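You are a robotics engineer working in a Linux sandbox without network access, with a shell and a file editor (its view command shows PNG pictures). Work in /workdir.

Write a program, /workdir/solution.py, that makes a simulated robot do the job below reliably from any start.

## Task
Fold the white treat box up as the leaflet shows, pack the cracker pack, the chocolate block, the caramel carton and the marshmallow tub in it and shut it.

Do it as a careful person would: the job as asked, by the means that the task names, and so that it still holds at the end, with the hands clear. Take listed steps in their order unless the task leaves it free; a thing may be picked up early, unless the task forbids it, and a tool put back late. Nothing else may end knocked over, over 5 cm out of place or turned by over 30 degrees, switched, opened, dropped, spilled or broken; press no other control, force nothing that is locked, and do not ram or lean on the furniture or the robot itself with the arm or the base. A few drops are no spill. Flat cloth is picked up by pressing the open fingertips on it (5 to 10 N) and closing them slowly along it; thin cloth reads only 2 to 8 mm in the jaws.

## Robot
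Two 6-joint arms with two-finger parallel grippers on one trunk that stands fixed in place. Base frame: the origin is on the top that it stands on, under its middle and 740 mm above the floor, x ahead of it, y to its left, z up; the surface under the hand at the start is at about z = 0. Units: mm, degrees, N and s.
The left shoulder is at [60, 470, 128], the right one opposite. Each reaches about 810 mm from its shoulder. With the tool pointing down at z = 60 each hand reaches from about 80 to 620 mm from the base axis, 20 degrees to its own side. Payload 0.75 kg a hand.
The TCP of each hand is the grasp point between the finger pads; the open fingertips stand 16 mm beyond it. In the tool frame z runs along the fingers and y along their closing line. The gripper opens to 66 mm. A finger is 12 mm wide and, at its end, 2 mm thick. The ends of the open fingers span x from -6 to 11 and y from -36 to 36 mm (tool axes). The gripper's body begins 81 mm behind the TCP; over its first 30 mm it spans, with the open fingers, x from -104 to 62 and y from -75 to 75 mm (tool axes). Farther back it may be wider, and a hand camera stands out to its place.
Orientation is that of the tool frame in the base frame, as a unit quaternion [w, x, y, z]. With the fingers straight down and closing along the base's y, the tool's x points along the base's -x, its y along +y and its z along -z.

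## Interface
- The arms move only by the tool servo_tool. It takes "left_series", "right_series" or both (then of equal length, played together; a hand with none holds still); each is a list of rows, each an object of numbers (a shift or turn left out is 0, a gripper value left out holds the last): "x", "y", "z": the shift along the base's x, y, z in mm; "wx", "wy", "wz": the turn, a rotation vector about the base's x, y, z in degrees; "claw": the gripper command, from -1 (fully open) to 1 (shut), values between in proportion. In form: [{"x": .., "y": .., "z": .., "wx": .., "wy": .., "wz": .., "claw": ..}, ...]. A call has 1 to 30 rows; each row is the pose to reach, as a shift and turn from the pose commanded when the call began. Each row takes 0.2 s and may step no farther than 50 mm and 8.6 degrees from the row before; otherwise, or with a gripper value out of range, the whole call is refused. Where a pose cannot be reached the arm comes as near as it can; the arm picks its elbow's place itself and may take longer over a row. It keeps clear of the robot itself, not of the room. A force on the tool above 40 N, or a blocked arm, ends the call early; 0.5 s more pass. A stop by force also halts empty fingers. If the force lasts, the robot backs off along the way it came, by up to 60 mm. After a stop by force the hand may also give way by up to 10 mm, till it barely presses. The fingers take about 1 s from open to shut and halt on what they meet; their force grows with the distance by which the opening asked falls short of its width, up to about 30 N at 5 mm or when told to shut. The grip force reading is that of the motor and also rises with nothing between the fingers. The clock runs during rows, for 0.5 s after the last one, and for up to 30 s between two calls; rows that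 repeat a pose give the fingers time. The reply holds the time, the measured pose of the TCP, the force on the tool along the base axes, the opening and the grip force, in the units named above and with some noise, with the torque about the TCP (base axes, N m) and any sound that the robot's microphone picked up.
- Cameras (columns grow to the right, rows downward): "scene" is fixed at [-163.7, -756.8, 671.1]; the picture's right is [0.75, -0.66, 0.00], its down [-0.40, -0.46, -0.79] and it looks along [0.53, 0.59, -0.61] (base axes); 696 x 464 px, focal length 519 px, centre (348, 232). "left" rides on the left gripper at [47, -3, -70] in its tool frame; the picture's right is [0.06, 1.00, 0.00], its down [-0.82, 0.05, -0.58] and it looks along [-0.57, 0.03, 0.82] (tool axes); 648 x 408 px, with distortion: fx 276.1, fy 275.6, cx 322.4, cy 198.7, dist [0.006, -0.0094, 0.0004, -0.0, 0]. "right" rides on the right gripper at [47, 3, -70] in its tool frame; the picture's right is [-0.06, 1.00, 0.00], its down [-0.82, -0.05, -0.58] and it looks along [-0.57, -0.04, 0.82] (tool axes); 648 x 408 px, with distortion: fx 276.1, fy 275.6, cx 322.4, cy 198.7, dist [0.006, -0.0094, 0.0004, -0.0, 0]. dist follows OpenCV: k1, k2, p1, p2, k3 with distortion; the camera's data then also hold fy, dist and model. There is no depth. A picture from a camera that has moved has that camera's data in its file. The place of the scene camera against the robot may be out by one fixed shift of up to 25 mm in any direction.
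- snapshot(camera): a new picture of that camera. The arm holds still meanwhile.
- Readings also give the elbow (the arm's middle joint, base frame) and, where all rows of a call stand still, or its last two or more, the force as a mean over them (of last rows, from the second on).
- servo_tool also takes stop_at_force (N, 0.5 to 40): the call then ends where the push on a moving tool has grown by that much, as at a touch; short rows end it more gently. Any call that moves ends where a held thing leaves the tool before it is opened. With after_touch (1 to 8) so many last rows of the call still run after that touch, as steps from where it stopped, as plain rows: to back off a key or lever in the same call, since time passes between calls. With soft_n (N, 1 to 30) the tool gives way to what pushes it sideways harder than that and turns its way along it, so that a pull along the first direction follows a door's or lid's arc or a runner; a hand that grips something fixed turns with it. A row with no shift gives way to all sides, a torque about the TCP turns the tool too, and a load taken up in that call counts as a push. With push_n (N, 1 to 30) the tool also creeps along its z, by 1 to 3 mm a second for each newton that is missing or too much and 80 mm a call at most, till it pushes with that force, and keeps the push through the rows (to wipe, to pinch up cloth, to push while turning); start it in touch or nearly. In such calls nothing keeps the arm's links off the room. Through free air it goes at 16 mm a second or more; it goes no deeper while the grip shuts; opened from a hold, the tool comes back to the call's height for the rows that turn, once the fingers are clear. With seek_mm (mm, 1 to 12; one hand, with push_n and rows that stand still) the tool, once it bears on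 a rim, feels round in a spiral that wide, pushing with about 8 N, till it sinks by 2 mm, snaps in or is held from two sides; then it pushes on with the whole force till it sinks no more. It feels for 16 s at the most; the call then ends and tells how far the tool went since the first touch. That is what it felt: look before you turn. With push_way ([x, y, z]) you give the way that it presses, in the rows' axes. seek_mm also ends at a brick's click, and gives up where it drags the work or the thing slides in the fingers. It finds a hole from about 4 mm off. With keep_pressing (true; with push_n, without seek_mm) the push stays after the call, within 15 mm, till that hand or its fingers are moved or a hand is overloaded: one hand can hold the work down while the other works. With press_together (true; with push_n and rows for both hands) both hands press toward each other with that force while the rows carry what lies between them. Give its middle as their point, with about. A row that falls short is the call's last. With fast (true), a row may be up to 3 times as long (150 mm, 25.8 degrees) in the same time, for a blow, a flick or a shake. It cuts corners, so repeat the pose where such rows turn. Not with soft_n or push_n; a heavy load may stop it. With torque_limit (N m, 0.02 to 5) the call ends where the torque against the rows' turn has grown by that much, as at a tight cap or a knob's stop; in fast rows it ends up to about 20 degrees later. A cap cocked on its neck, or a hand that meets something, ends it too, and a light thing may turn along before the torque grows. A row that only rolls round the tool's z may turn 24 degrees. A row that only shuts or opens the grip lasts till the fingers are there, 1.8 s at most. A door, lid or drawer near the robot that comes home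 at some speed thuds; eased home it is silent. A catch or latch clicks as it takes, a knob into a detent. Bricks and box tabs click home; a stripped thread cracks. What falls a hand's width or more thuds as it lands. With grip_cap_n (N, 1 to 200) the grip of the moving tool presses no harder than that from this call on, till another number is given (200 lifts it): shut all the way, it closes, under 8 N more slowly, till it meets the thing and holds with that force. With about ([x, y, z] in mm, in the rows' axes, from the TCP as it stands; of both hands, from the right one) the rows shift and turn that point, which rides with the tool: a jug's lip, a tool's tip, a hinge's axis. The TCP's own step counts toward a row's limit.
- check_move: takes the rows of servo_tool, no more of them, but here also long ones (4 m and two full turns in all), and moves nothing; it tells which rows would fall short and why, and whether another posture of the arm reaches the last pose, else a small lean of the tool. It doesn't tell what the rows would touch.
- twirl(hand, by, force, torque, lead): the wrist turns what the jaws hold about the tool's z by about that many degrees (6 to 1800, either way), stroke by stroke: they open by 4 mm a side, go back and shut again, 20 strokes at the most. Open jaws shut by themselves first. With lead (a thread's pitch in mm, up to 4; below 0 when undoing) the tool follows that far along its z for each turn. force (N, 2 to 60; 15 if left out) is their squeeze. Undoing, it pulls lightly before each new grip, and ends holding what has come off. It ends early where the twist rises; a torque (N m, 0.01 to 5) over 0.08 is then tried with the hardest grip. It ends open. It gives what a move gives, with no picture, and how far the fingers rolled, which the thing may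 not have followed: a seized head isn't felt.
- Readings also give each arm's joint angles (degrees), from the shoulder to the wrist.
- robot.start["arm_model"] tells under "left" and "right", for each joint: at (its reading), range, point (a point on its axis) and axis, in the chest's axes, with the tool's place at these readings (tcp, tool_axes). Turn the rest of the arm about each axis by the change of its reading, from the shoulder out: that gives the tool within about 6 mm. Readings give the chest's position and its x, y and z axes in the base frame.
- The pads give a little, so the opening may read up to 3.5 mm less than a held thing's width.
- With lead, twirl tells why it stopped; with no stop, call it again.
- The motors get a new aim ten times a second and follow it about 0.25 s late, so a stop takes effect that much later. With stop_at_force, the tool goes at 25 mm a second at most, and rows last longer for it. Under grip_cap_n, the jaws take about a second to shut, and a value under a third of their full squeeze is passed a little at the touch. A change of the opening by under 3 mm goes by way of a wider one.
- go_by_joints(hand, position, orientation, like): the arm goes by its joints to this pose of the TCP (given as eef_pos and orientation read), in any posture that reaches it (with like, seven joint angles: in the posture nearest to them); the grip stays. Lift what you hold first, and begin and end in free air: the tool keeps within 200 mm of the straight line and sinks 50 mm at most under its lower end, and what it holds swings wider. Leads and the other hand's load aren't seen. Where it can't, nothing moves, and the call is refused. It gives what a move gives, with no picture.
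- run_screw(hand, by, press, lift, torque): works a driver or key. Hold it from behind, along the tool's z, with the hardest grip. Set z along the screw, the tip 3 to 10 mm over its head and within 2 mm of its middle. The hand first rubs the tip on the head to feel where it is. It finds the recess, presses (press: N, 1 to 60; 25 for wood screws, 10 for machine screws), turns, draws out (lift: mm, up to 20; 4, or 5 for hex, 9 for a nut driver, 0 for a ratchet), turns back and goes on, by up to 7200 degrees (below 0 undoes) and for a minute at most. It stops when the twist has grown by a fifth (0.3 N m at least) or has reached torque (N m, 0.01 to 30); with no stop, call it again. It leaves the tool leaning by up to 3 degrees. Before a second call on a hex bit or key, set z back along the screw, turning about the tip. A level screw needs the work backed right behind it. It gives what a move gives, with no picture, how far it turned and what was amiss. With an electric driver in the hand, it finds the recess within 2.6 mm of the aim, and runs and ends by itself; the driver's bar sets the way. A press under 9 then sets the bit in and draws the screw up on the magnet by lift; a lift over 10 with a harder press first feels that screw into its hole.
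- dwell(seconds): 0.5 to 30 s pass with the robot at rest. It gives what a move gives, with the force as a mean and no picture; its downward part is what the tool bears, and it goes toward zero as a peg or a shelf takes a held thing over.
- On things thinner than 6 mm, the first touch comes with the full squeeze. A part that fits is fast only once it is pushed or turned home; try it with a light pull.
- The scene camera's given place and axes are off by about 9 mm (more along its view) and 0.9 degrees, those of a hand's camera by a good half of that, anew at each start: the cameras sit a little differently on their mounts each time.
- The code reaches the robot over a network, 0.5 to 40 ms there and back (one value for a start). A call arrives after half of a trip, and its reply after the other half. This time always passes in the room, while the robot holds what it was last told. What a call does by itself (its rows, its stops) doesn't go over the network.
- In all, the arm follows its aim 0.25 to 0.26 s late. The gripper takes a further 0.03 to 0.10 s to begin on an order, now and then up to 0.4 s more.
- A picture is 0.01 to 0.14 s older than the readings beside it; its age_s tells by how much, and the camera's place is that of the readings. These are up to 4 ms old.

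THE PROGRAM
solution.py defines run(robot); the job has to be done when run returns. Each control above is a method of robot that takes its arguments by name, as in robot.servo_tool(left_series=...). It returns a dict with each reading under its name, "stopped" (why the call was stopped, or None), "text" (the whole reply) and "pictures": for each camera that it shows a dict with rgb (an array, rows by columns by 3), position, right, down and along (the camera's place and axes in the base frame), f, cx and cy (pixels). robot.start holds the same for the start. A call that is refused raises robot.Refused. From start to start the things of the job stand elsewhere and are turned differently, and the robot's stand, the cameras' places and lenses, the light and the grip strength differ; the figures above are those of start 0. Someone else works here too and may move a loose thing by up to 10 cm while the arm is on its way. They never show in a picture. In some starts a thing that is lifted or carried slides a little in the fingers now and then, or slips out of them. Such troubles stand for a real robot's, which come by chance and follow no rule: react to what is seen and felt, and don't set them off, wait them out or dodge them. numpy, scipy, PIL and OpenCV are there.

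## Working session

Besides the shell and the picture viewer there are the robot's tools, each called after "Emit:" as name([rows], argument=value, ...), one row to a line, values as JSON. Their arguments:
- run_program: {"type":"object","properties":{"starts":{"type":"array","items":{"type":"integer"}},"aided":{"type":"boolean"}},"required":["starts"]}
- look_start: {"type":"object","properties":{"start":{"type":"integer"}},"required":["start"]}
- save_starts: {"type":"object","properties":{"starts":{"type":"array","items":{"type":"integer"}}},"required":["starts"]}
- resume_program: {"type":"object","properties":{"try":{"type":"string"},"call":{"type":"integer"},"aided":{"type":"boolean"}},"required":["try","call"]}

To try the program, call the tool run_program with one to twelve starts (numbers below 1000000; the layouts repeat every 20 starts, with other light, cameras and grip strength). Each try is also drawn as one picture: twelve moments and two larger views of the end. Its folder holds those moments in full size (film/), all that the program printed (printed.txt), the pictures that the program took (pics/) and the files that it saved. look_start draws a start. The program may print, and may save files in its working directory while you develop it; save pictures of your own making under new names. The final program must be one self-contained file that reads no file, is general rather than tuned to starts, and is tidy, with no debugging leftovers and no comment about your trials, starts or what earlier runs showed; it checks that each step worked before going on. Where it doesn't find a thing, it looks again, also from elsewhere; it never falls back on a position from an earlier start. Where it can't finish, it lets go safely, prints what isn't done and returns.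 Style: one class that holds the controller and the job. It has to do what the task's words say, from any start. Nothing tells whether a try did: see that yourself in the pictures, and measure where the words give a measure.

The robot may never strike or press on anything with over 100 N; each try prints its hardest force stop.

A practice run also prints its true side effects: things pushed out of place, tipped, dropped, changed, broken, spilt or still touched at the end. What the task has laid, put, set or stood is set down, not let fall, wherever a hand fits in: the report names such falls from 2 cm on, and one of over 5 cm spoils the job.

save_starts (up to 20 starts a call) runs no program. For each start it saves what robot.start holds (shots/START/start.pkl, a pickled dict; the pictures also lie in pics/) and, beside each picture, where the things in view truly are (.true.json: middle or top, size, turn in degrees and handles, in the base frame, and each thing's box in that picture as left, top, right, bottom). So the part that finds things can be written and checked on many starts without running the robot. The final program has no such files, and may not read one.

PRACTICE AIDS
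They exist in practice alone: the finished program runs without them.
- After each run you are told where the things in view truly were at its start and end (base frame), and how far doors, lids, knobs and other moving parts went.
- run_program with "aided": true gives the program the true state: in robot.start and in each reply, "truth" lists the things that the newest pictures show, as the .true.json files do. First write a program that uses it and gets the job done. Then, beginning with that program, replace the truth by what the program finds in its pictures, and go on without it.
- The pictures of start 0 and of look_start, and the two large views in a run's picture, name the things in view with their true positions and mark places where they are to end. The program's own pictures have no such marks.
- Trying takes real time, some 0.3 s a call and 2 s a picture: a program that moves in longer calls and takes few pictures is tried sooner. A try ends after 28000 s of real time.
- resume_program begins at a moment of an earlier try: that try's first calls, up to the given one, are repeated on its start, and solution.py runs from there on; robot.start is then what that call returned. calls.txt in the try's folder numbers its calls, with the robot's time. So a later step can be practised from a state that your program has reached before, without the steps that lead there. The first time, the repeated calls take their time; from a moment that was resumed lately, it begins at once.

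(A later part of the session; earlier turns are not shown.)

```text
truly, at the end (base frame, mm): white treat box inside top [295.0, 77.0, 3.0], turned -178.0 degrees; white treat box wall top middle [292.0, 172.0, 50.0], turned to 84.7 degrees (shut 90.0, open 0.0); palm crown middle [230.0, 440.0, 13.0], turned -90.0 degrees; white treat box front wall middle [292.0, 176.0, 26.0], turned to 89.4 degrees (shut 90.0, open 0.0); white treat box inner wall middle [292.0, 169.0, 27.0], turned to 94.4 degrees (shut 90.0, open 0.0); white treat box lid flap middle [292.0, 165.0, 23.0], turned to 86.7 degrees (shut 90.0, open 0.0); coconut collar middle [350.0, 440.0, 15.0], turned -90.0 degrees; medium trunk ring middle [290.0, 545.0, 8.0], turned -90.0 degrees; small trunk ring middle [210.0, 545.0, 8.0], turned -90.0 degrees; white treat box lid middle [295.0, 73.0, 46.0], turned to 93.3 degrees (shut 90.0, open 0.0); top shoot middle [460.0, 477.0, 29.0], turned -90.0 degrees; white treat box right side middle [203.0, 76.0, 26.0], turned to 89.5 degrees (shut 90.0, open 0.0); white treat box right lid wing middle [208.0, 72.0, 27.0], turned to 89.3 degrees (shut 90.0, open 0.0); large trunk ring middle [375.0, 545.0, 8.0], turned -90.0 degrees; white treat box left lid wing middle [380.0, 78.0, 27.0], turned to 95.5 degrees (shut 90.0, open 0.0); white treat box left side middle [387.0, 82.0, 26.0], turned to 89.5 degrees (shut 90.0, open 0.0)
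truly, parts that move: white treat box lid flap turns from 90 (shut) to 0 (open) degrees: 0 at the start, 0 to 123 on the way, 86.7 at the end; white treat box left lid wing turns from 90 (shut) to 0 (open) degrees: 0 at the start, 0 to 172 on the way, 95.5 at the end; white treat box inner wall turns from 90 (shut) to 0 (open) degrees: 0 at the start, 0 to 109.6 on the way, 94.4 at the end; white treat box lid turns from 90 (shut) to 0 (open) degrees: 0 at the start, -3.5 to 93.3 on the way, 93.3 at the end; white treat box wall top turns from 90 (shut) to 0 (open) degrees: -0 at the start, -0.1 to 96.5 on the way, 84.7 at the end; white treat box right lid wing turns from 90 (shut) to 0 (open) degrees: 0 at the start, 0 to 172 on the way, 89.3 at the end; white treat box back wall turns from 90 (shut) to 0 (open) degrees: -0 at the start, -0.4 to 90.6 on the way, 88.8 at the end; white treat box left back ear turns from 90 (shut) to 0 (open) degrees: 0 at the start, -22.1 to 167.7 on the way, 91.3 at the end
Starting the step anew: stopped in row 4 (right hand): the force on the tool passed its limit at 40 N (the readings are from after the stop); the commanded pose is now the measured one
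Starting the step anew: stopped in row 2 (right hand): the force on the tool passed its limit at 42 N (the readings are from after the stop); the commanded pose is now the measured one

start 471: the program ran to its end; ended at 2354 s after 1172 calls; force stops 0; side effects: none; picture: runs/094_start471/film.png
truly, at the start (base frame, mm): white treat box middle [294.0, -83.0, 2.0], turned 167.0 degrees; cracker pack middle [224.0, 207.0, 15.0], turned -122.0 degrees; white treat box inside top [293.0, -85.0, 3.0], turned 167.0 degrees; chocolate block middle [102.0, 249.0, 10.0], turned -54.0 degrees; caramel carton middle [70.0, 122.0, 15.0], turned 176.0 degrees; marshmallow tub middle [399.0, 230.0, 18.0], turned 164.0 degrees; white treat box front wall middle [321.0, 35.0, 2.0], turned to -0.0 degrees (shut 90.0, open 0.0); white treat box left front ear middle [434.0, 10.0, 2.0], turned to -0.0 degrees (shut 90.0, open 0.0); white treat box left side middle [406.0, -109.0, 2.0], turned to 0.0 degrees (shut 90.0, open 0.0); white treat box wall top middle [327.0, 61.0, 2.0], turned to -0.0 degrees (shut 90.0, open 0.0); white treat box inner wall middle [333.0, 87.0, 2.0], turned to 0.0 degrees (shut 90.0, open 0.0); box leaflet middle [587.0, -61.0, 133.0], turned -89.0 degrees; white treat box right front ear middle [209.0, 62.0, 2.0], turned to -0.0 degrees (shut 90.0, open 0.0); white treat box right side middle [181.0, -57.0, 2.0], turned to 0.0 degrees (shut 90.0, open 0.0); white treat box back wall middle [267.0, -201.0, 2.0], turned to -0.0 degrees (shut 90.0, open 0.0); white treat box left back ear middle [379.0, -226.0, 2.0], turned to 0.0 degrees (shut 90.0, open 0.0)
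truly, at the end (base frame, mm): white treat box inside top [299.0, 111.0, 3.0], turned -177.0 degrees; white treat box wall top middle [295.0, 206.0, 50.0], turned to 86.0 degrees (shut 90.0, open 0.0); white treat box front wall middle [294.0, 209.0, 26.0], turned to 89.4 degrees (shut 90.0, open 0.0); white treat box inner wall middle [295.0, 202.0, 26.0], turned to 93.1 degrees (shut 90.0, open 0.0); palm crown middle [230.0, 440.0, 13.0], turned -90.0 degrees; white treat box lid flap middle [295.0, 197.0, 23.0], turned to 85.2 degrees (shut 90.0, open 0.0); coconut collar middle [350.0, 440.0, 15.0], turned -90.0 degrees; white treat box lid middle [299.0, 105.0, 46.0], turned to 94.5 degrees (shut 90.0, open 0.0); white treat box right side middle [207.0, 108.0, 26.0], turned to 89.6 degrees (shut 90.0, open 0.0); white treat box right lid wing middle [212.0, 104.0, 27.0], turned to 89.4 degrees (shut 90.0, open 0.0); small trunk ring middle [210.0, 545.0, 8.0], turned -90.0 degrees; medium trunk ring middle [290.0, 545.0, 8.0], turned -90.0 degrees; top shoot middle [460.0, 477.0, 29.0], turned -90.0 degrees; white treat box left lid wing middle [385.0, 112.0, 27.0], turned to 92.4 degrees (shut 90.0, open 0.0); white treat box left side middle [390.0, 116.0, 26.0], turned to 89.6 degrees (shut 90.0, open 0.0); large trunk ring middle [375.0, 545.0, 8.0], turned -90.0 degrees
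truly, parts that move: white treat box front wall turns from 90 (shut) to 0 (open) degrees: -0 at the start, -0.2 to 90.3 on the way, 89.4 at the end; white treat box left front ear turns from 90 (shut) to 0 (open) degrees: -0 at the start, -33.9 to 172 on the way, 89.6 at the end; white treat box left side turns from 90 (shut) to 0 (open) degrees: 0 at the start, 0 to 149.9 on the way, 89.6 at the end; white treat box wall top turns from 90 (shut) to 0 (open) degrees: -0 at the start, -0.4 to 90.6 on the way, 86 at the end; white treat box inner wall turns from 90 (shut) to 0 (open) degrees: 0 at the start, 0 to 109.9 on the way, 93.1 at the end; white treat box right front ear turns from 90 (shut) to 0 (open) degrees: -0 at the start, -29.5 to 172 on the way, 89.6 at the end; white treat box right side turns from 90 (shut) to 0 (open) degrees: 0 at the start, 0 to 149.6 on the way, 89.6 at the end; white treat box back wall turns from 90 (shut) to 0 (open) degrees: -0 at the start, -0.4 to 90.6 on the way, 87.5 at the end

start 472: the program ran to its end; ended at 2320 s after 1176 calls; force stops 1, the hardest at 46 N; side effects: none; picture: runs/094_start472/film.png
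truly, at the start (base frame, mm): white treat box middle [225.0, -224.0, 2.0], turned -165.0 degrees; cracker pack middle [167.0, 80.0, 15.0], turned -93.0 degrees; white treat box inside top [225.0, -226.0, 3.0], turned -165.0 degrees; chocolate block middle [296.0, 109.0, 10.0], turned -66.0 degrees; caramel carton middle [191.0, 282.0, 15.0], turned 44.0 degrees; marshmallow tub middle [420.0, 209.0, 18.0], turned -48.0 degrees; white treat box left side middle [336.0, -194.0, 2.0], turned to 0.0 degrees (shut 90.0, open 0.0); white treat box left front ear middle [304.0, -76.0, 2.0], turned to -0.0 degrees (shut 90.0, open 0.0); box leaflet middle [542.0, -151.0, 133.0], turned -92.0 degrees; white treat box front wall middle [193.0, -108.0, 2.0], turned to -0.0 degrees (shut 90.0, open 0.0); white treat box wall top middle [186.0, -82.0, 2.0], turned to -0.0 degrees (shut 90.0, open 0.0); white treat box inner wall middle [179.0, -56.0, 2.0], turned to 0.0 degrees (shut 90.0, open 0.0); white treat box left back ear middle [368.0, -310.0, 2.0], turned to 0.0 degrees (shut 90.0, open 0.0); white treat box back wall middle [257.0, -341.0, 2.0], turned to -0.0 degrees (shut 90.0, open 0.0); coconut collar middle [300.0, 390.0, 15.0], turned -90.0 degrees; top shoot middle [410.0, 427.0, 29.0], turned -90.0 degrees
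truly, at the end (base frame, mm): coconut collar middle [300.0, 390.0, 15.0], turned -90.0 degrees; palm crown middle [180.0, 390.0, 13.0], turned -90.0 degrees; white treat box wall top middle [292.0, 175.0, 50.0], turned to 88.9 degrees (shut 90.0, open 0.0); white treat box front wall middle [292.0, 178.0, 26.0], turned to 89.4 degrees (shut 90.0, open 0.0); white treat box inner wall middle [292.0, 171.0, 26.0], turned to 90.2 degrees (shut 90.0, open 0.0); white treat box lid flap middle [292.0, 167.0, 23.0], turned to 85.5 degrees (shut 90.0, open 0.0); medium trunk ring middle [240.0, 495.0, 8.0], turned -90.0 degrees; top shoot middle [410.0, 427.0, 29.0], turned -90.0 degrees; large trunk ring middle [325.0, 495.0, 8.0], turned -90.0 degrees; small trunk ring middle [160.0, 495.0, 8.0], turned -90.0 degrees; small coconut middle [410.0, 479.0, 21.0], turned -90.0 degrees; white treat box lid middle [292.0, 74.0, 46.0], turned to 94.3 degrees (shut 90.0, open 0.0); white treat box right side middle [200.0, 82.0, 26.0], turned to 89.6 degrees (shut 90.0, open 0.0); white treat box right lid wing middle [205.0, 77.0, 27.0], turned to 89.4 degrees (shut 90.0, open 0.0); coconut holder middle [410.0, 505.0, 7.0], turned -90.0 degrees; small coconut middle [410.0, 531.0, 21.0], turned -90.0 degrees
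truly, parts that move: white treat box left side turns from 90 (shut) to 0 (open) degrees: 0 at the start, 0 to 150.3 on the way, 89.6 at the end; white treat box left front ear turns from 90 (shut) to 0 (open) degrees: -0 at the start, -32.6 to 172 on the way, 89.6 at the end; white treat box front wall turns from 90 (shut) to 0 (open) degrees: -0 at the start, -0.2 to 90.3 on the way, 89.4 at the end; white treat box wall top turns from 90 (shut) to 0 (open) degrees: -0 at the start, -3.1 to 96.2 on the way, 88.9 at the end; white treat box inner wall turns from 90 (shut) to 0 (open) degrees: 0 at the start, 0 to 109.6 on the way, 90.2 at the end; white treat box left back ear turns from 90 (shut) to 0 (open) degrees: 0 at the start, -32.8 to 172 on the way, 89.9 at the end; white treat box back wall turns from 90 (shut) to 0 (open) degrees: -0 at the start, -0.2 to 90.5 on the way, 87.8 at the end; white treat box lid turns from 90 (shut) to 0 (open) degrees: 0 at the start, -4.4 to 94.3 on the way, 94.3 at the end
Starting the step anew: stopped in row 11 (right hand): the force on the tool passed its limit at 46 N (the readings are from after the stop); the commanded pose is now the measured one

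start 473: the program ran to its end; ended at 2876 s after 1512 calls; force stops 0; side effects: none; picture: runs/094_start473/film.png
truly, at the start (base frame, mm): white treat box middle [212.0, -245.0, 2.0], turned 144.0 degrees; cracker pack middle [200.0, 189.0, 15.0], turned 137.0 degrees; white treat box inside top [211.0, -247.0, 3.0], turned 144.0 degrees; chocolate block middle [56.0, 149.0, 10.0], turned 86.0 degrees; caramel carton middle [145.0, 29.0, 15.0], turned -91.0 degrees; marshmallow tub middle [336.0, 42.0, 18.0], turned -37.0 degrees; box leaflet middle [536.0, -223.0, 133.0], turned -86.0 degrees; white treat box left side middle [305.0, -314.0, 2.0], turned to 0.0 degrees (shut 90.0, open 0.0); white treat box left front ear middle [378.0, -215.0, 2.0], turned to -0.0 degrees (shut 90.0, open 0.0); white treat box inner wall middle [316.0, -104.0, 2.0], turned to 0.0 degrees (shut 90.0, open 0.0); white treat box right front ear middle [191.0, -78.0, 2.0], turned to -0.0 degrees (shut 90.0, open 0.0); white treat box wall top middle [300.0, -126.0, 2.0], turned to -0.0 degrees (shut 90.0, open 0.0); white treat box front wall middle [284.0, -148.0, 2.0], turned to -0.0 degrees (shut 90.0, open 0.0); white treat box left back ear middle [234.0, -410.0, 2.0], turned to 0.0 degrees (shut 90.0, open 0.0); white treat box back wall middle [141.0, -343.0, 2.0], turned to -0.0 degrees (shut 90.0, open 0.0); white treat box right side middle [119.0, -177.0, 2.0], turned to 0.0 degrees (shut 90.0, open 0.0)
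truly, at the end (base frame, mm): coconut collar middle [300.0, 340.0, 15.0], turned -90.0 degrees; palm crown middle [180.0, 340.0, 13.0], turned -90.0 degrees; white treat box wall top middle [298.0, 173.0, 50.0], turned to 84.1 degrees (shut 90.0, open 0.0); medium trunk ring middle [240.0, 445.0, 8.0], turned -90.0 degrees; large trunk ring middle [325.0, 445.0, 8.0], turned -90.0 degrees; top shoot middle [410.0, 377.0, 29.0], turned -90.0 degrees; white treat box front wall middle [298.0, 176.0, 26.0], turned to 89.4 degrees (shut 90.0, open 0.0); white treat box inner wall middle [298.0, 169.0, 27.0], turned to 95.0 degrees (shut 90.0, open 0.0); small trunk ring middle [160.0, 445.0, 8.0], turned -90.0 degrees; white treat box lid flap middle [298.0, 165.0, 23.0], turned to 86.5 degrees (shut 90.0, open 0.0); small coconut middle [410.0, 429.0, 21.0], turned -90.0 degrees; small coconut middle [410.0, 481.0, 21.0], turned -90.0 degrees; coconut holder middle [410.0, 455.0, 7.0], turned -90.0 degrees; medium trunk ring middle [240.0, 530.0, 8.0], turned -90.0 degrees; large trunk ring middle [325.0, 530.0, 8.0], turned -90.0 degrees; small trunk ring middle [160.0, 530.0, 8.0], turned -90.0 degrees
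truly, parts that move: white treat box left side turns from 90 (shut) to 0 (open) degrees: 0 at the start, 0 to 150.8 on the way, 89.5 at the end; white treat box left front ear turns from 90 (shut) to 0 (open) degrees: -0 at the start, -35.2 to 169.6 on the way, 89.6 at the end; white treat box inner wall turns from 90 (shut) to 0 (open) degrees: 0 at the start, -0.2 to 110.2 on the way, 95 at the end; white treat box right front ear turns from 90 (shut) to 0 (open) degrees: -0 at the start, -30.7 to 172 on the way, 89.6 at the end; white treat box wall top turns from 90 (shut) to 0 (open) degrees: -0 at the start, -2.1 to 85.1 on the way, 84.1 at the end; white treat box front wall turns from 90 (shut) to 0 (open) degrees: -0 at the start, -0.4 to 90.2 on the way, 89.4 at the end; white treat box left back ear turns from 90 (shut) to 0 (open) degrees: 0 at the start, -35.5 to 172 on the way, 91.1 at the end; white treat box back wall turns from 90 (shut) to 0 (open) degrees: -0 at the start, -0.2 to 90.5 on the way, 88.6 at the end

start 474: the program ran to its end; ended at 2935 s after 1598 calls; force stops 0; side effects: none; picture: runs/094_start474/film.png
truly, at the start (base frame, mm): white treat box middle [300.0, -170.0, 2.0], turned 145.0 degrees; cracker pack middle [188.0, 26.0, 15.0], turned -46.0 degrees; white treat box inside top [299.0, -171.0, 3.0], turned 145.0 degrees; chocolate block middle [356.0, 96.0, 10.0], turned -133.0 degrees; caramel carton middle [194.0, 218.0, 15.0], turned 3.0 degrees; marshmallow tub middle [499.0, 60.0, 18.0], turned -171.0 degrees; white treat box right side middle [206.0, -103.0, 2.0], turned to 0.0 degrees (shut 90.0, open 0.0); white treat box front wall middle [370.0, -71.0, 2.0], turned to -0.0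 degrees (shut 90.0, open 0.0); white treat box right front ear middle [277.0, -3.0, 2.0], turned to -0.0 degrees (shut 90.0, open 0.0); white treat box wall top middle [386.0, -49.0, 2.0], turned to -0.0 degrees (shut 90.0, open 0.0); white treat box inner wall middle [401.0, -27.0, 2.0], turned to 0.0 degrees (shut 90.0, open 0.0); white treat box back wall middle [231.0, -268.0, 2.0], turned to -0.0 degrees (shut 90.0, open 0.0); white treat box right back ear middle [137.0, -201.0, 2.0], turned to 0.0 degrees (shut 90.0, open 0.0); white treat box left side middle [395.0, -236.0, 2.0], turned to 0.0 degrees (shut 90.0, open 0.0); white treat box left front ear middle [465.0, -136.0, 2.0], turned to -0.0 degrees (shut 90.0, open 0.0); white treat box left back ear middle [325.0, -334.0, 2.0], turned to 0.0 degrees (shut 90.0, open 0.0)
truly, at the end (base frame, mm): white treat box middle [300.0, -170.0, 2.0], turned 145.0 degrees; cracker pack middle [97.0, 195.0, 15.0], turned -46.0 degrees; white treat box inside top [299.0, -171.0, 3.0], turned 145.0 degrees; chocolate block middle [561.0, 218.0, 10.0], turned -133.0 degrees; caramel carton middle [189.0, 244.0, 15.0], turned 4.0 degrees; marshmallow tub middle [538.0, 74.0, 25.0], turned -130.0 degrees; palm crown middle [230.0, 390.0, 13.0], turned -90.0 degrees; white treat box back wall middle [231.0, -268.0, 2.0], turned to -0.0 degrees (shut 90.0, open 0.0); white treat box left back ear middle [325.0, -334.0, 2.0], turned to 0.0 degrees (shut 90.0, open 0.0); white treat box lid middle [164.0, -363.0, 2.0], turned to 0.0 degrees (shut 90.0, open 0.0); white treat box left lid wing middle [249.0, -426.0, 2.0], turned to 0.0 degrees (shut 90.0, open 0.0); coconut collar middle [350.0, 390.0, 15.0], turned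 -90.0 degrees; medium trunk ring middle [290.0, 495.0, 8.0], turned -90.0 degrees; small trunk ring middle [210.0, 495.0, 8.0], turned -90.0 degrees; white treat box left side middle [395.0, -236.0, 2.0], turned to 0.0 degrees (shut 90.0, open 0.0); white treat box right back ear middle [137.0, -201.0, 2.0], turned to 0.0 degrees (shut 90.0, open 0.0)
truly, parts that move: white treat box right side turns from 90 (shut) to 0 (open) degrees: 0 at the start, 0 to 0 on the way, 0 at the end; white treat box front wall turns from 90 (shut) to 0 (open) degrees: -0 at the start, -0 to -0 on the way, -0 at the end; white treat box right front ear turns from 90 (shut) to 0 (open) degrees: -0 at the start, -0 to -0 on the way, -0 at the end; white treat box wall top turns from 90 (shut) to 0 (open) degrees: -0 at the start, -0 to -0 on the way, -0 at the end; white treat box inner wall turns from 90 (shut) to 0 (open) degrees: 0 at the start, 0 to 0 on the way, 0 at the end; white treat box back wall turns from 90 (shut) to 0 (open) degrees: -0 at the start, -0 to -0 on the way, -0 at the end; white treat box right back ear turns from 90 (shut) to 0 (open) degrees: 0 at the start, 0 to 0 on the way, 0 at the end; white treat box left side turns from 90 (shut) to 0 (open) degrees: 0 at the start, 0 to 0 on the way, 0 at the end
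Starting the step anew: the marshmallow tub is not to be seen
Starting the step anew: the marshmallow tub is not to be seen
Starting the step anew: the marshmallow tub is not to be seen
Starting the step anew: the marshmallow tub is not to be seen
Starting the step anew: the marshmallow tub is not to be seen
Starting the step anew: the marshmallow tub is not to be seen
Starting the step anew: the marshmallow tub is not to be seen
Starting the step anew: the marshmallow tub is not to be seen
Starting the step anew: the marshmallow tub is not to be seen
Starting the step anew: the marshmallow tub is not to be seen
Starting the step anew: the marshmallow tub is not to be seen
Starting the step anew: the marshmallow tub is not to be seen
Starting the step anew: the marshmallow tub is not to be seen
Starting the step anew: the marshmallow tub is not to be seen
Starting the step anew: the marshmallow tub is not to be seen
Starting the step anew: the marshmallow tub is not to be seen
Starting the step anew: the marshmallow tub is not to be seen
Starting the step anew: the marshmallow tub is not to be seen
Starting the step anew: the marshmallow tub is not to be seen
Starting the step anew: the marshmallow tub is not to be seen
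Starting the step anew: the marshmallow tub is not to be seen
Not done: setting the treats aside, sliding the card to the middle, raising the far side, raising the near side, turning the far front ear in, turning the near front ear in, turning the near back ear in, turning the far back ear in, creasing the inner wall, rolling the front wall over the ears, pressing the tabs home, making room for the lid, checking the far back ear, checking the near back ear, creasing the far wing, creasing the near wing, creasing the flap, raising the back wall, packing the treats, shutting the lid

start 476: the program ran to its end; ended at 2852 s after 1436 calls; force stops 1, the hardest at 40 N; side effects: none; picture: runs/094_start476/film.png
truly, at the start (base frame, mm): white treat box middle [215.0, -195.0, 2.0], turned 151.0 degrees; cracker pack middle [108.0, 135.0, 15.0], turned 0.0 degrees; white treat box inside top [214.0, -197.0, 3.0], turned 151.0 degrees; chocolate block middle [365.0, 54.0, 10.0], turned -85.0 degrees; caramel carton middle [306.0, 185.0, 15.0], turned -73.0 degrees; marshmallow tub middle [407.0, 207.0, 18.0], turned -146.0 degrees; white treat box inner wall middle [300.0, -42.0, 2.0], turned to 0.0 degrees (shut 90.0, open 0.0); white treat box left front ear middle [375.0, -144.0, 2.0], turned to -0.0 degrees (shut 90.0, open 0.0); white treat box wall top middle [287.0, -65.0, 2.0], turned to -0.0 degrees (shut 90.0, open 0.0); white treat box left side middle [316.0, -251.0, 2.0], turned to 0.0 degrees (shut 90.0, open 0.0); white treat box front wall middle [274.0, -89.0, 2.0], turned to -0.0 degrees (shut 90.0, open 0.0); box leaflet middle [537.0, -152.0, 133.0], turned -89.0 degrees; white treat box right front ear middle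 [173.0, -32.0, 2.0], turned to -0.0 degrees (shut 90.0, open 0.0); white treat box left back ear middle [258.0, -356.0, 2.0], turned to 0.0 degrees (shut 90.0, open 0.0); white treat box right side middle [114.0, -139.0, 2.0], turned to 0.0 degrees (shut 90.0, open 0.0); white treat box back wall middle [156.0, -301.0, 2.0], turned to -0.0 degrees (shut 90.0, open 0.0)
truly, at the end (base frame, mm): white treat box inside top [296.0, 82.0, 3.0], turned -178.0 degrees; coconut collar middle [300.0, 390.0, 15.0], turned -90.0 degrees; white treat box wall top middle [294.0, 177.0, 50.0], turned to 85.6 degrees (shut 90.0, open 0.0); palm crown middle [180.0, 390.0, 13.0], turned -90.0 degrees; white treat box front wall middle [293.0, 180.0, 26.0], turned to 89.4 degrees (shut 90.0, open 0.0); white treat box inner wall middle [294.0, 173.0, 26.0], turned to 93.5 degrees (shut 90.0, open 0.0); white treat box lid flap middle [294.0, 169.0, 23.0], turned to 85.7 degrees (shut 90.0, open 0.0); top shoot middle [410.0, 427.0, 29.0], turned -90.0 degrees; medium trunk ring middle [240.0, 495.0, 8.0], turned -90.0 degrees; large trunk ring middle [325.0, 495.0, 8.0], turned -90.0 degrees; small trunk ring middle [160.0, 495.0, 8.0], turned -90.0 degrees; small coconut middle [410.0, 479.0, 21.0], turned -90.0 degrees; white treat box lid middle [296.0, 77.0, 46.0], turned to 94.1 degrees (shut 90.0, open 0.0); coconut holder middle [410.0, 505.0, 7.0], turned -90.0 degrees; white treat box right side middle [205.0, 81.0, 26.0], turned to 89.6 degrees (shut 90.0, open 0.0); white treat box right lid wing middle [209.0, 77.0, 27.0], turned to 89.3 degrees (shut 90.0, open 0.0)
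truly, parts that move: white treat box inner wall turns from 90 (shut) to 0 (open) degrees: 0 at the start, 0 to 109.3 on the way, 93.5 at the end; white treat box left front ear turns from 90 (shut) to 0 (open) degrees: -0 at the start, -33.4 to 172 on the way, 89.6 at the end; white treat box wall top turns from 90 (shut) to 0 (open) degrees: -0 at the start, -0.1 to 89.8 on the way, 85.6 at the end; white treat box left side turns from 90 (shut) to 0 (open) degrees: 0 at the start, 0 to 150 on the way, 89.6 at the end; white treat box front wall turns from 90 (shut) to 0 (open) degrees: -0 at the start, -0.2 to 90.5 on the way, 89.4 at the end; white treat box right front ear turns from 90 (shut) to 0 (open) degrees: -0 at the start, -29.1 to 172 on the way, 89.6 at the end; white treat box left back ear turns from 90 (shut) to 0 (open) degrees: 0 at the start, -33.6 to 172 on the way, 90.2 at the end; white treat box right side turns from 90 (shut) to 0 (open) degrees: 0 at the start, 0 to 149 on the way, 89.6 at the end
Starting the step anew: stopped in row 3 (right hand): the force on the tool passed its limit at 40 N (the readings are from after the stop); the commanded pose is now the measured one

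start 477: the program ran to its end; ended at 2596 s after 1317 calls; force stops 1, the hardest at 40 N; side effects: none; picture: runs/094_start477/film.png
truly, at the start (base frame, mm): white treat box middle [292.0, -249.0, 2.0], turned 163.0 degrees; cracker pack middle [421.0, 2.0, 15.0], turned -83.0 degrees; white treat box inside top [292.0, -251.0, 3.0], turned 163.0 degrees; chocolate block middle [429.0, 137.0, 10.0], turned 55.0 degrees; caramel carton middle [225.0, 62.0, 15.0], turned 75.0 degrees; marshmallow tub middle [310.0, 90.0, 18.0], turned 168.0 degrees; white treat box left side middle [403.0, -283.0, 2.0], turned to 0.0 degrees (shut 90.0, open 0.0); white treat box front wall middle [328.0, -133.0, 2.0], turned to -0.0 degrees (shut 90.0, open 0.0); white treat box inner wall middle [344.0, -82.0, 2.0], turned to 0.0 degrees (shut 90.0, open 0.0); white treat box left front ear middle [439.0, -166.0, 2.0], turned to -0.0 degrees (shut 90.0, open 0.0); white treat box wall top middle [336.0, -107.0, 2.0], turned to -0.0 degrees (shut 90.0, open 0.0); white treat box back wall middle [257.0, -364.0, 2.0], turned to -0.0 degrees (shut 90.0, open 0.0); white treat box left back ear middle [368.0, -398.0, 2.0], turned to 0.0 degrees (shut 90.0, open 0.0); box leaflet middle [581.0, -240.0, 133.0], turned -90.0 degrees; white treat box right side middle [182.0, -215.0, 2.0], turned to 0.0 degrees (shut 90.0, open 0.0); white treat box right front ear middle [218.0, -98.0, 2.0], turned to -0.0 degrees (shut 90.0, open 0.0)
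truly, at the end (base frame, mm): white treat box inside top [294.0, 76.0, 3.0], turned -178.0 degrees; palm crown middle [230.0, 290.0, 13.0], turned -90.0 degrees; small trunk ring middle [210.0, 395.0, 8.0], turned -90.0 degrees; medium trunk ring middle [290.0, 395.0, 8.0], turned -90.0 degrees; white treat box wall top middle [291.0, 171.0, 50.0], turned to 85.6 degrees (shut 90.0, open 0.0); coconut collar middle [350.0, 290.0, 15.0], turned -90.0 degrees; white treat box front wall middle [291.0, 174.0, 26.0], turned to 89.4 degrees (shut 90.0, open 0.0); white treat box inner wall middle [291.0, 167.0, 26.0], turned to 93.5 degrees (shut 90.0, open 0.0); large trunk ring middle [375.0, 395.0, 8.0], turned -90.0 degrees; small trunk ring middle [210.0, 480.0, 8.0], turned -90.0 degrees; medium trunk ring middle [290.0, 480.0, 8.0], turned -90.0 degrees; white treat box lid flap middle [291.0, 163.0, 23.0], turned to 85.9 degrees (shut 90.0, open 0.0); large trunk ring middle [375.0, 480.0, 8.0], turned -90.0 degrees; top shoot middle [460.0, 327.0, 29.0], turned -90.0 degrees; small coconut middle [460.0, 379.0, 21.0], turned -90.0 degrees; small coconut middle [460.0, 431.0, 21.0], turned -90.0 degrees
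truly, parts that move: white treat box left side turns from 90 (shut) to 0 (open) degrees: 0 at the start, 0 to 148.2 on the way, 89.5 at the end; white treat box front wall turns from 90 (shut) to 0 (open) degrees: -0 at the start, -0.2 to 90.7 on the way, 89.4 at the end; white treat box inner wall turns from 90 (shut) to 0 (open) degrees: 0 at the start, 0 to 110.7 on the way, 93.5 at the end; white treat box left front ear turns from 90 (shut) to 0 (open) degrees: -0 at the start, -25.9 to 172 on the way, 89.6 at the end; white treat box wall top turns from 90 (shut) to 0 (open) degrees: -0 at the start, -0.1 to 91 on the way, 85.6 at the end; white treat box back wall turns from 90 (shut) to 0 (open) degrees: -0 at the start, -0.2 to 90.5 on the way, 88.1 at the end; white treat box left back ear turns from 90 (shut) to 0 (open) degrees: 0 at the start, -26.1 to 172 on the way, 90.5 at the end; white treat box right side turns from 90 (shut) to 0 (open) degrees: 0 at the start, 0 to 150.2 on the way, 89.5 at the end
Starting the step anew: stopped in row 9 (right hand): the force on the tool passed its limit at 40 N (the readings are from after the stop); the commanded pose is now the measured one
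```

```bash
cd /workdir/src; python endpics.py 094; ls ../runs/094_start474/pics | head -90 | tr '\n' ' '; sed -n '150,260p' ../runs/094_start474/calls.txt | cut -c1-110 | head -20
```

```text
000_left.json 000_left.png 000_right.json 000_right.png 000_scene.json 000_scene.png 009_right.json 009_right.png 012_right.json 012_right.png 014_right.json 014_right.png 017_right.json 017_right.png 019_right.json 019_right.png 021_right.json 021_right.png 024_right.json 024_right.png 026_right.json 026_right.png 029_right.json 029_right.png 031_right.json 031_right.png 034_right.json 034_right.png 036_right.json 036_right.png 039_right.json 039_right.png 041_right.json 041_right.png 044_right.json 044_right.png 046_right.json 046_right.png 051_left.json 051_left.png 053_left.json 053_left.png 056_left.json 056_left.png 058_left.json 058_left.png 061_left.json 061_left.png 063_left.json 063_left.png 066_left.json 066_left.png 068_left.json 068_left.png 071_left.json 071_left.png 075_left.json 075_left.png 078_left.json 078_left.png 080_left.json 080_left.png 082_left.json 082_left.png 085_left.json 085_left.png 087_left.json 087_left.png 089_left.json 089_left.png 092_left.json 092_left.png 094_left.json 094_left.png 096_left.json 096_left.png 099_left.json 099_left.png 1000_left.json 1000_left.png 1002_left.json 1002_left.png 1004_left.json 1004_left.png 1006_left.json 1006_left.png 1008_left.json 1008_left.png 1011_right.json 1011_right.png 150 336.2 s servo_tool
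151 337.6 s servo_tool
152 339.3 s servo_tool
153 340.9 s servo_tool
154 343.0 s servo_tool
155 345.4 s servo_tool
156 348.3 s servo_tool
157 348.3 s snapshot
158 350.2 s servo_tool
159 350.2 s snapshot
160 356.5 s servo_tool
161 356.5 s snapshot
162 358.5 s servo_tool
163 358.5 s snapshot
164 366.4 s servo_tool
165 366.4 s snapshot
166 368.3 s servo_tool
167 368.3 s snapshot
168 375.2 s servo_tool
169 375.2 s snapshot
```

View /workdir/tmp/a.png

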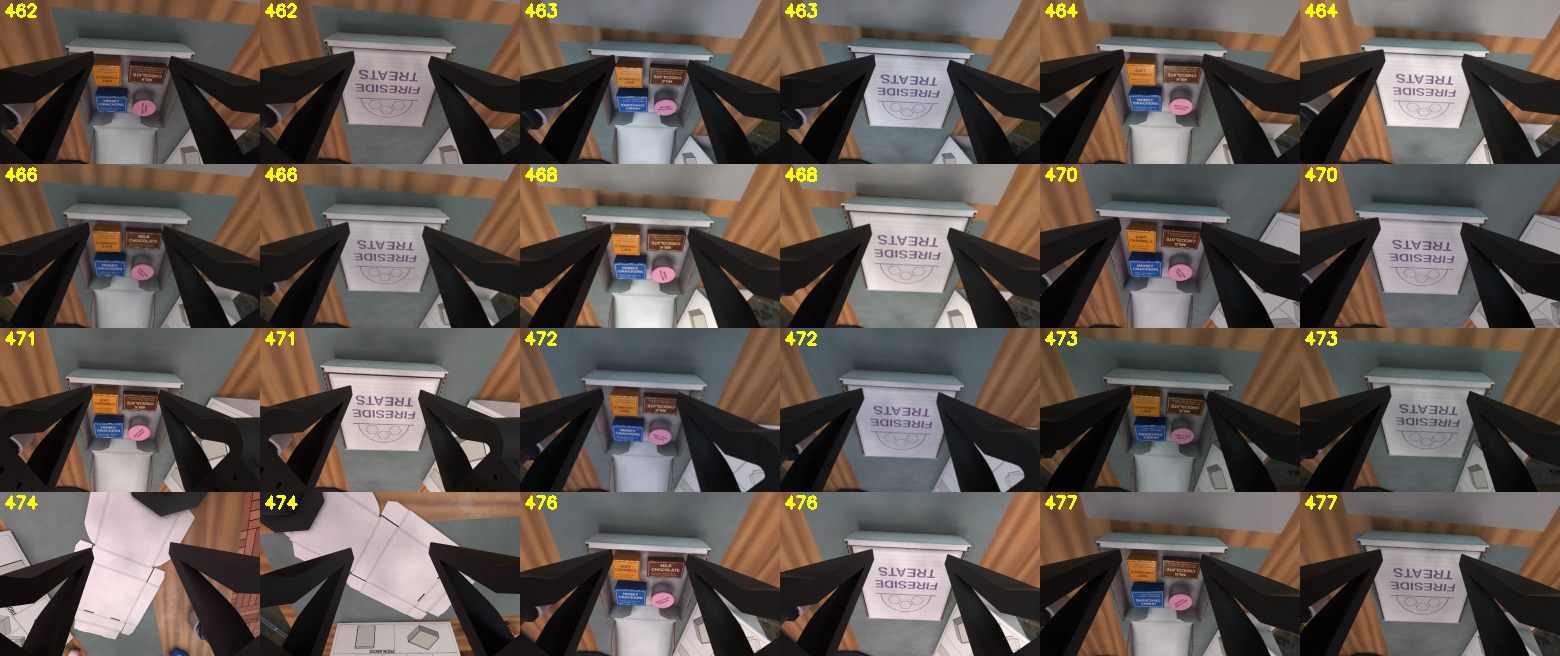

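View /workdir/runs/094_start474/film.png

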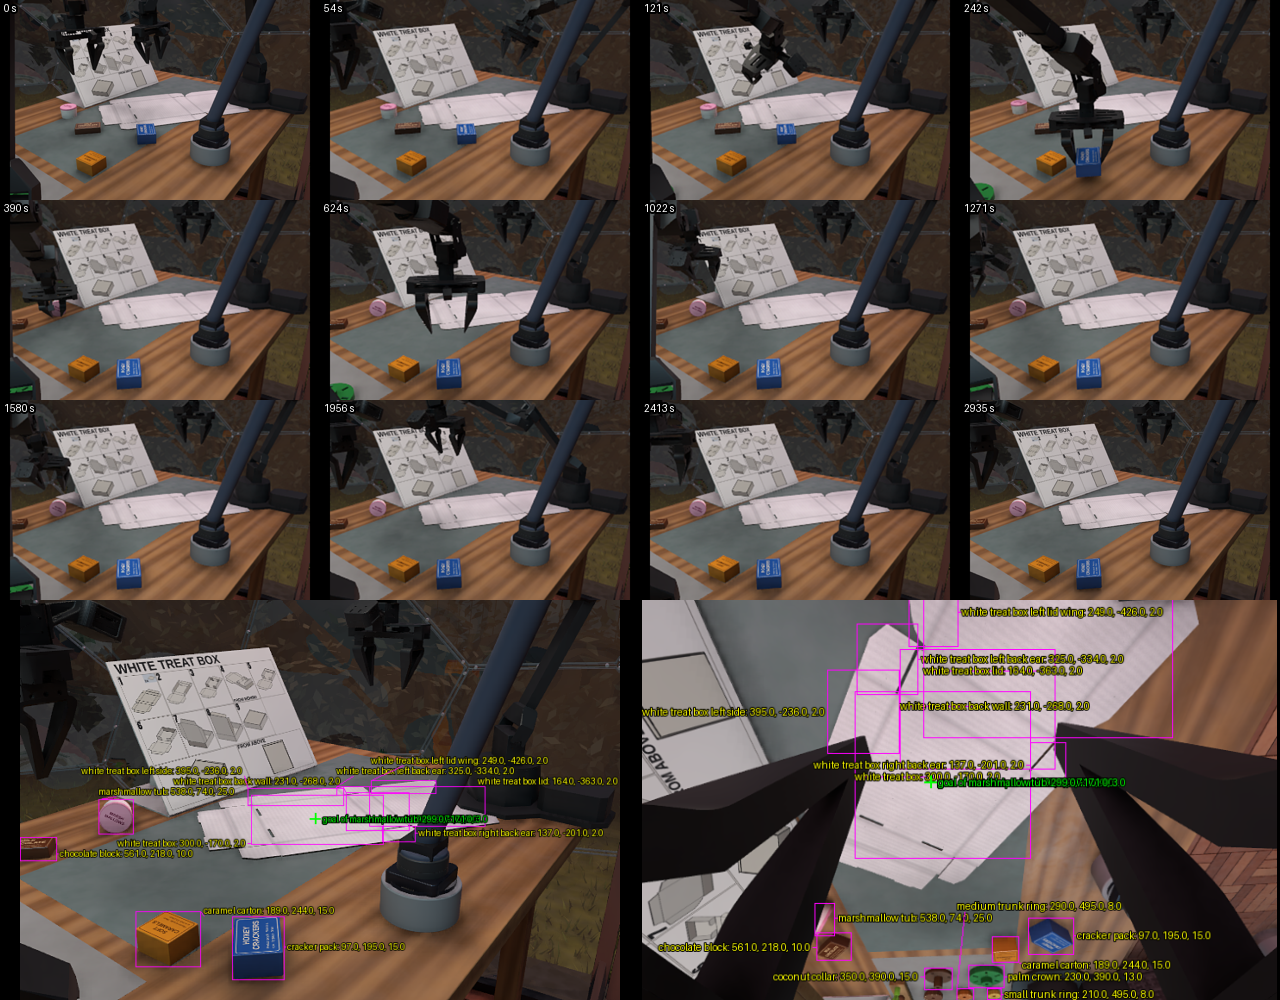

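```bash
cd /workdir/src; sed -n '166,200p' ../runs/094_start474/calls.txt | tr '\n' ';'; python - <<'E'
from load import *
d='/workdir/runs/094_start474/pics/'
F=sorted(glob.glob(d+'*.png'),key=lambda f:int(os.path.basename(f).split('_')[0]))
ims=[]
for f in F:
    n=int(os.path.basename(f).split('_')[0])
    if 84<=n<=92 or 108<=n<=200:
        j=json.load(open(f[:-3]+'json')); p=np.array(j['position'])
        if p[0]>380:
            im=np.ascontiguousarray(cv2.imread(f)[...,::-1]); cv2.putText(im,os.path.basename(f)[:-4]+' '+str(p.round().astype(int)),(5,30),0,.9,(255,255,0),2); ims.append(im)
print(len(ims)); mont(ims[:20],4,.6)
E
```

```text
166 368.3 s servo_tool;167 368.3 s snapshot;168 375.2 s servo_tool;169 375.2 s snapshot;170 382.4 s servo_tool;171 383.1 s servo_tool;172 383.1 s snapshot;173 385.3 s servo_tool;174 390.2 s servo_tool;175 391.6 s servo_tool;176 397.7 s servo_tool;177 397.7 s snapshot;178 399.9 s servo_tool;179 399.9 s snapshot;180 402.1 s servo_tool;181 402.2 s snapshot;182 404.2 s servo_tool;183 404.3 s snapshot;184 406.5 s servo_tool;185 406.5 s snapshot;186 408.6 s servo_tool;187 408.6 s snapshot;188 415.9 s servo_tool;189 418.0 s servo_tool;190 418.1 s snapshot;191 420.4 s servo_tool;192 420.5 s snapshot;193 423.2 s servo_tool;194 423.3 s snapshot;195 425.6 s servo_tool;196 425.7 s snapshot;197 428.5 s servo_tool;198 428.5 s snapshot;199 430.5 s servo_tool;200 430.5 s snapshot;7
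```

View /workdir/tmp/a.png

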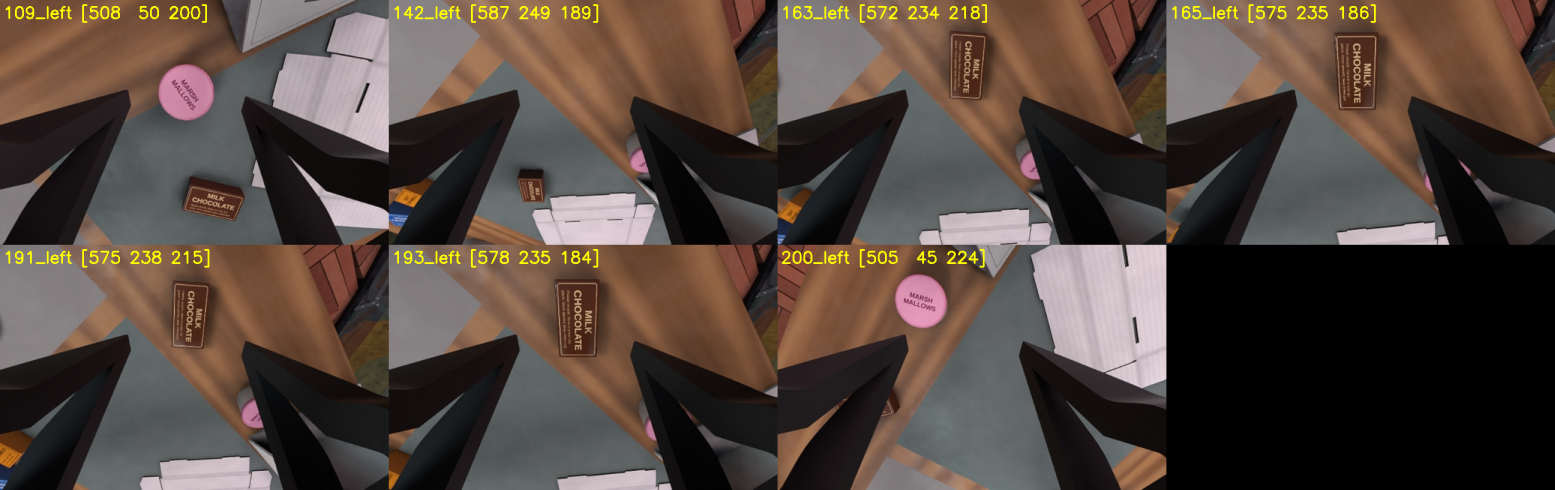

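```bash
cd /workdir/src; python - <<'E'
from load import *
d='/workdir/runs/094_start474/pics/'
F=sorted(glob.glob(d+'*.png'),key=lambda f:int(os.path.basename(f).split('_')[0]))
ims=[]
for f in F:
    n=int(os.path.basename(f).split('_')[0])
    if 200<=n<=222:
        j=json.load(open(f[:-3]+'json')); p=np.array(j['position'])
        im=np.ascontiguousarray(cv2.imread(f)[...,::-1]); cv2.putText(im,os.path.basename(f)[:-4]+' '+str(p.round().astype(int)),(5,30),0,.9,(255,255,0),2); ims.append(im)
print(len(ims)); mont(ims[:8],4,.6)
J=TreatBoxJob.__new__(TreatBoxJob); J.lane=30,400; J.grips_tried=[]
for x in range(500,620,15): print(x,[ (J.choose_grip(TUB,vec(x,y,0)) or ('-',0,0))[::2] for y in (0,20,40,60,80,100)])
E
grep -h -o "draw[a-z]*[^ ]* *[^ ]* [^ ]*" ../runs/*/out.txt | sort | uniq -c | head -30; grep -l "drawma" ../runs/*/out.txt
```

```text
8
500 [('-', 0), ('left', 20), ('left', 20), ('left', 20), ('left', 20), ('left', 20)]
515 [('-', 0), ('left', 20), ('left', 20), ('left', 20), ('left', 20), ('left', 20)]
530 [('-', 0), ('-', 0), ('left', 20), ('left', 20), ('left', 20), ('left', 20)]
545 [('-', 0), ('-', 0), ('-', 0), ('left', 20), ('left', 20), ('left', 20)]
560 [('-', 0), ('-', 0), ('-', 0), ('-', 0), ('left', 20), ('left', 20)]
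575 [('-', 0), ('-', 0), ('-', 0), ('-', 0), ('-', 0), ('left', 20)]
590 [('-', 0), ('-', 0), ('-', 0), ('-', 0), ('-', 0), ('-', 0)]
605 [('-', 0), ('-', 0), ('-', 0), ('-', 0), ('-', 0), ('-', 0)]
      1 drawch[438  88 248]
```

View /workdir/tmp/a.png

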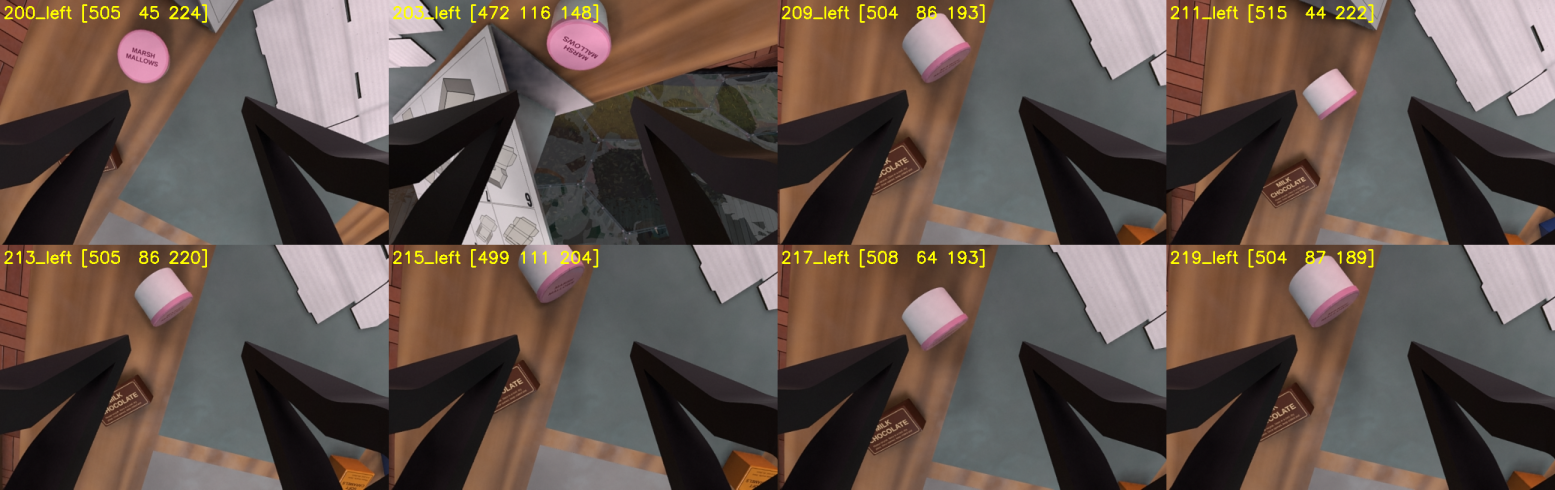

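```bash
cd /workdir/src; python - <<'E'
from ed import *
sub('d_treats.py','''        """Drags a treat that lies too far from the nearer arm, or too close to it, by its top."""
''','''        """Drags a treat that lies too far from the nearer arm, or too close to it. The fingertips
        press on its top behind the middle, so that it does not tip."""
''')
sub('d_treats.py',"        tip = placed(seen, top)\n","        tip = placed(seen, top) - (16 - 2 * sense) * way\n")
E
cat > x16.py <<'E'
def experiment(j):
    j.play('finding the treats')
    T=lambda n:(j.robot.th[n]['centre'],j.robot.th[n]['yaw'])
    for n in (TUB,TUB,'caramel carton','chocolate block'):
        try:
            p=j.find_treat(n); t=T(n); q=j.drag(n,p); j.treats[n]=q
            j.move(LEFT,(j.goal[LEFT][0]+40*UP,)); j.robot.snapshot(camera='left'); j.say(n,p,t,'->',q,T(n))
        except InterruptedError as e: j.say('trouble',e); j.let_go()
E
./mk.sh x16.py
```

```text
(no output)
```

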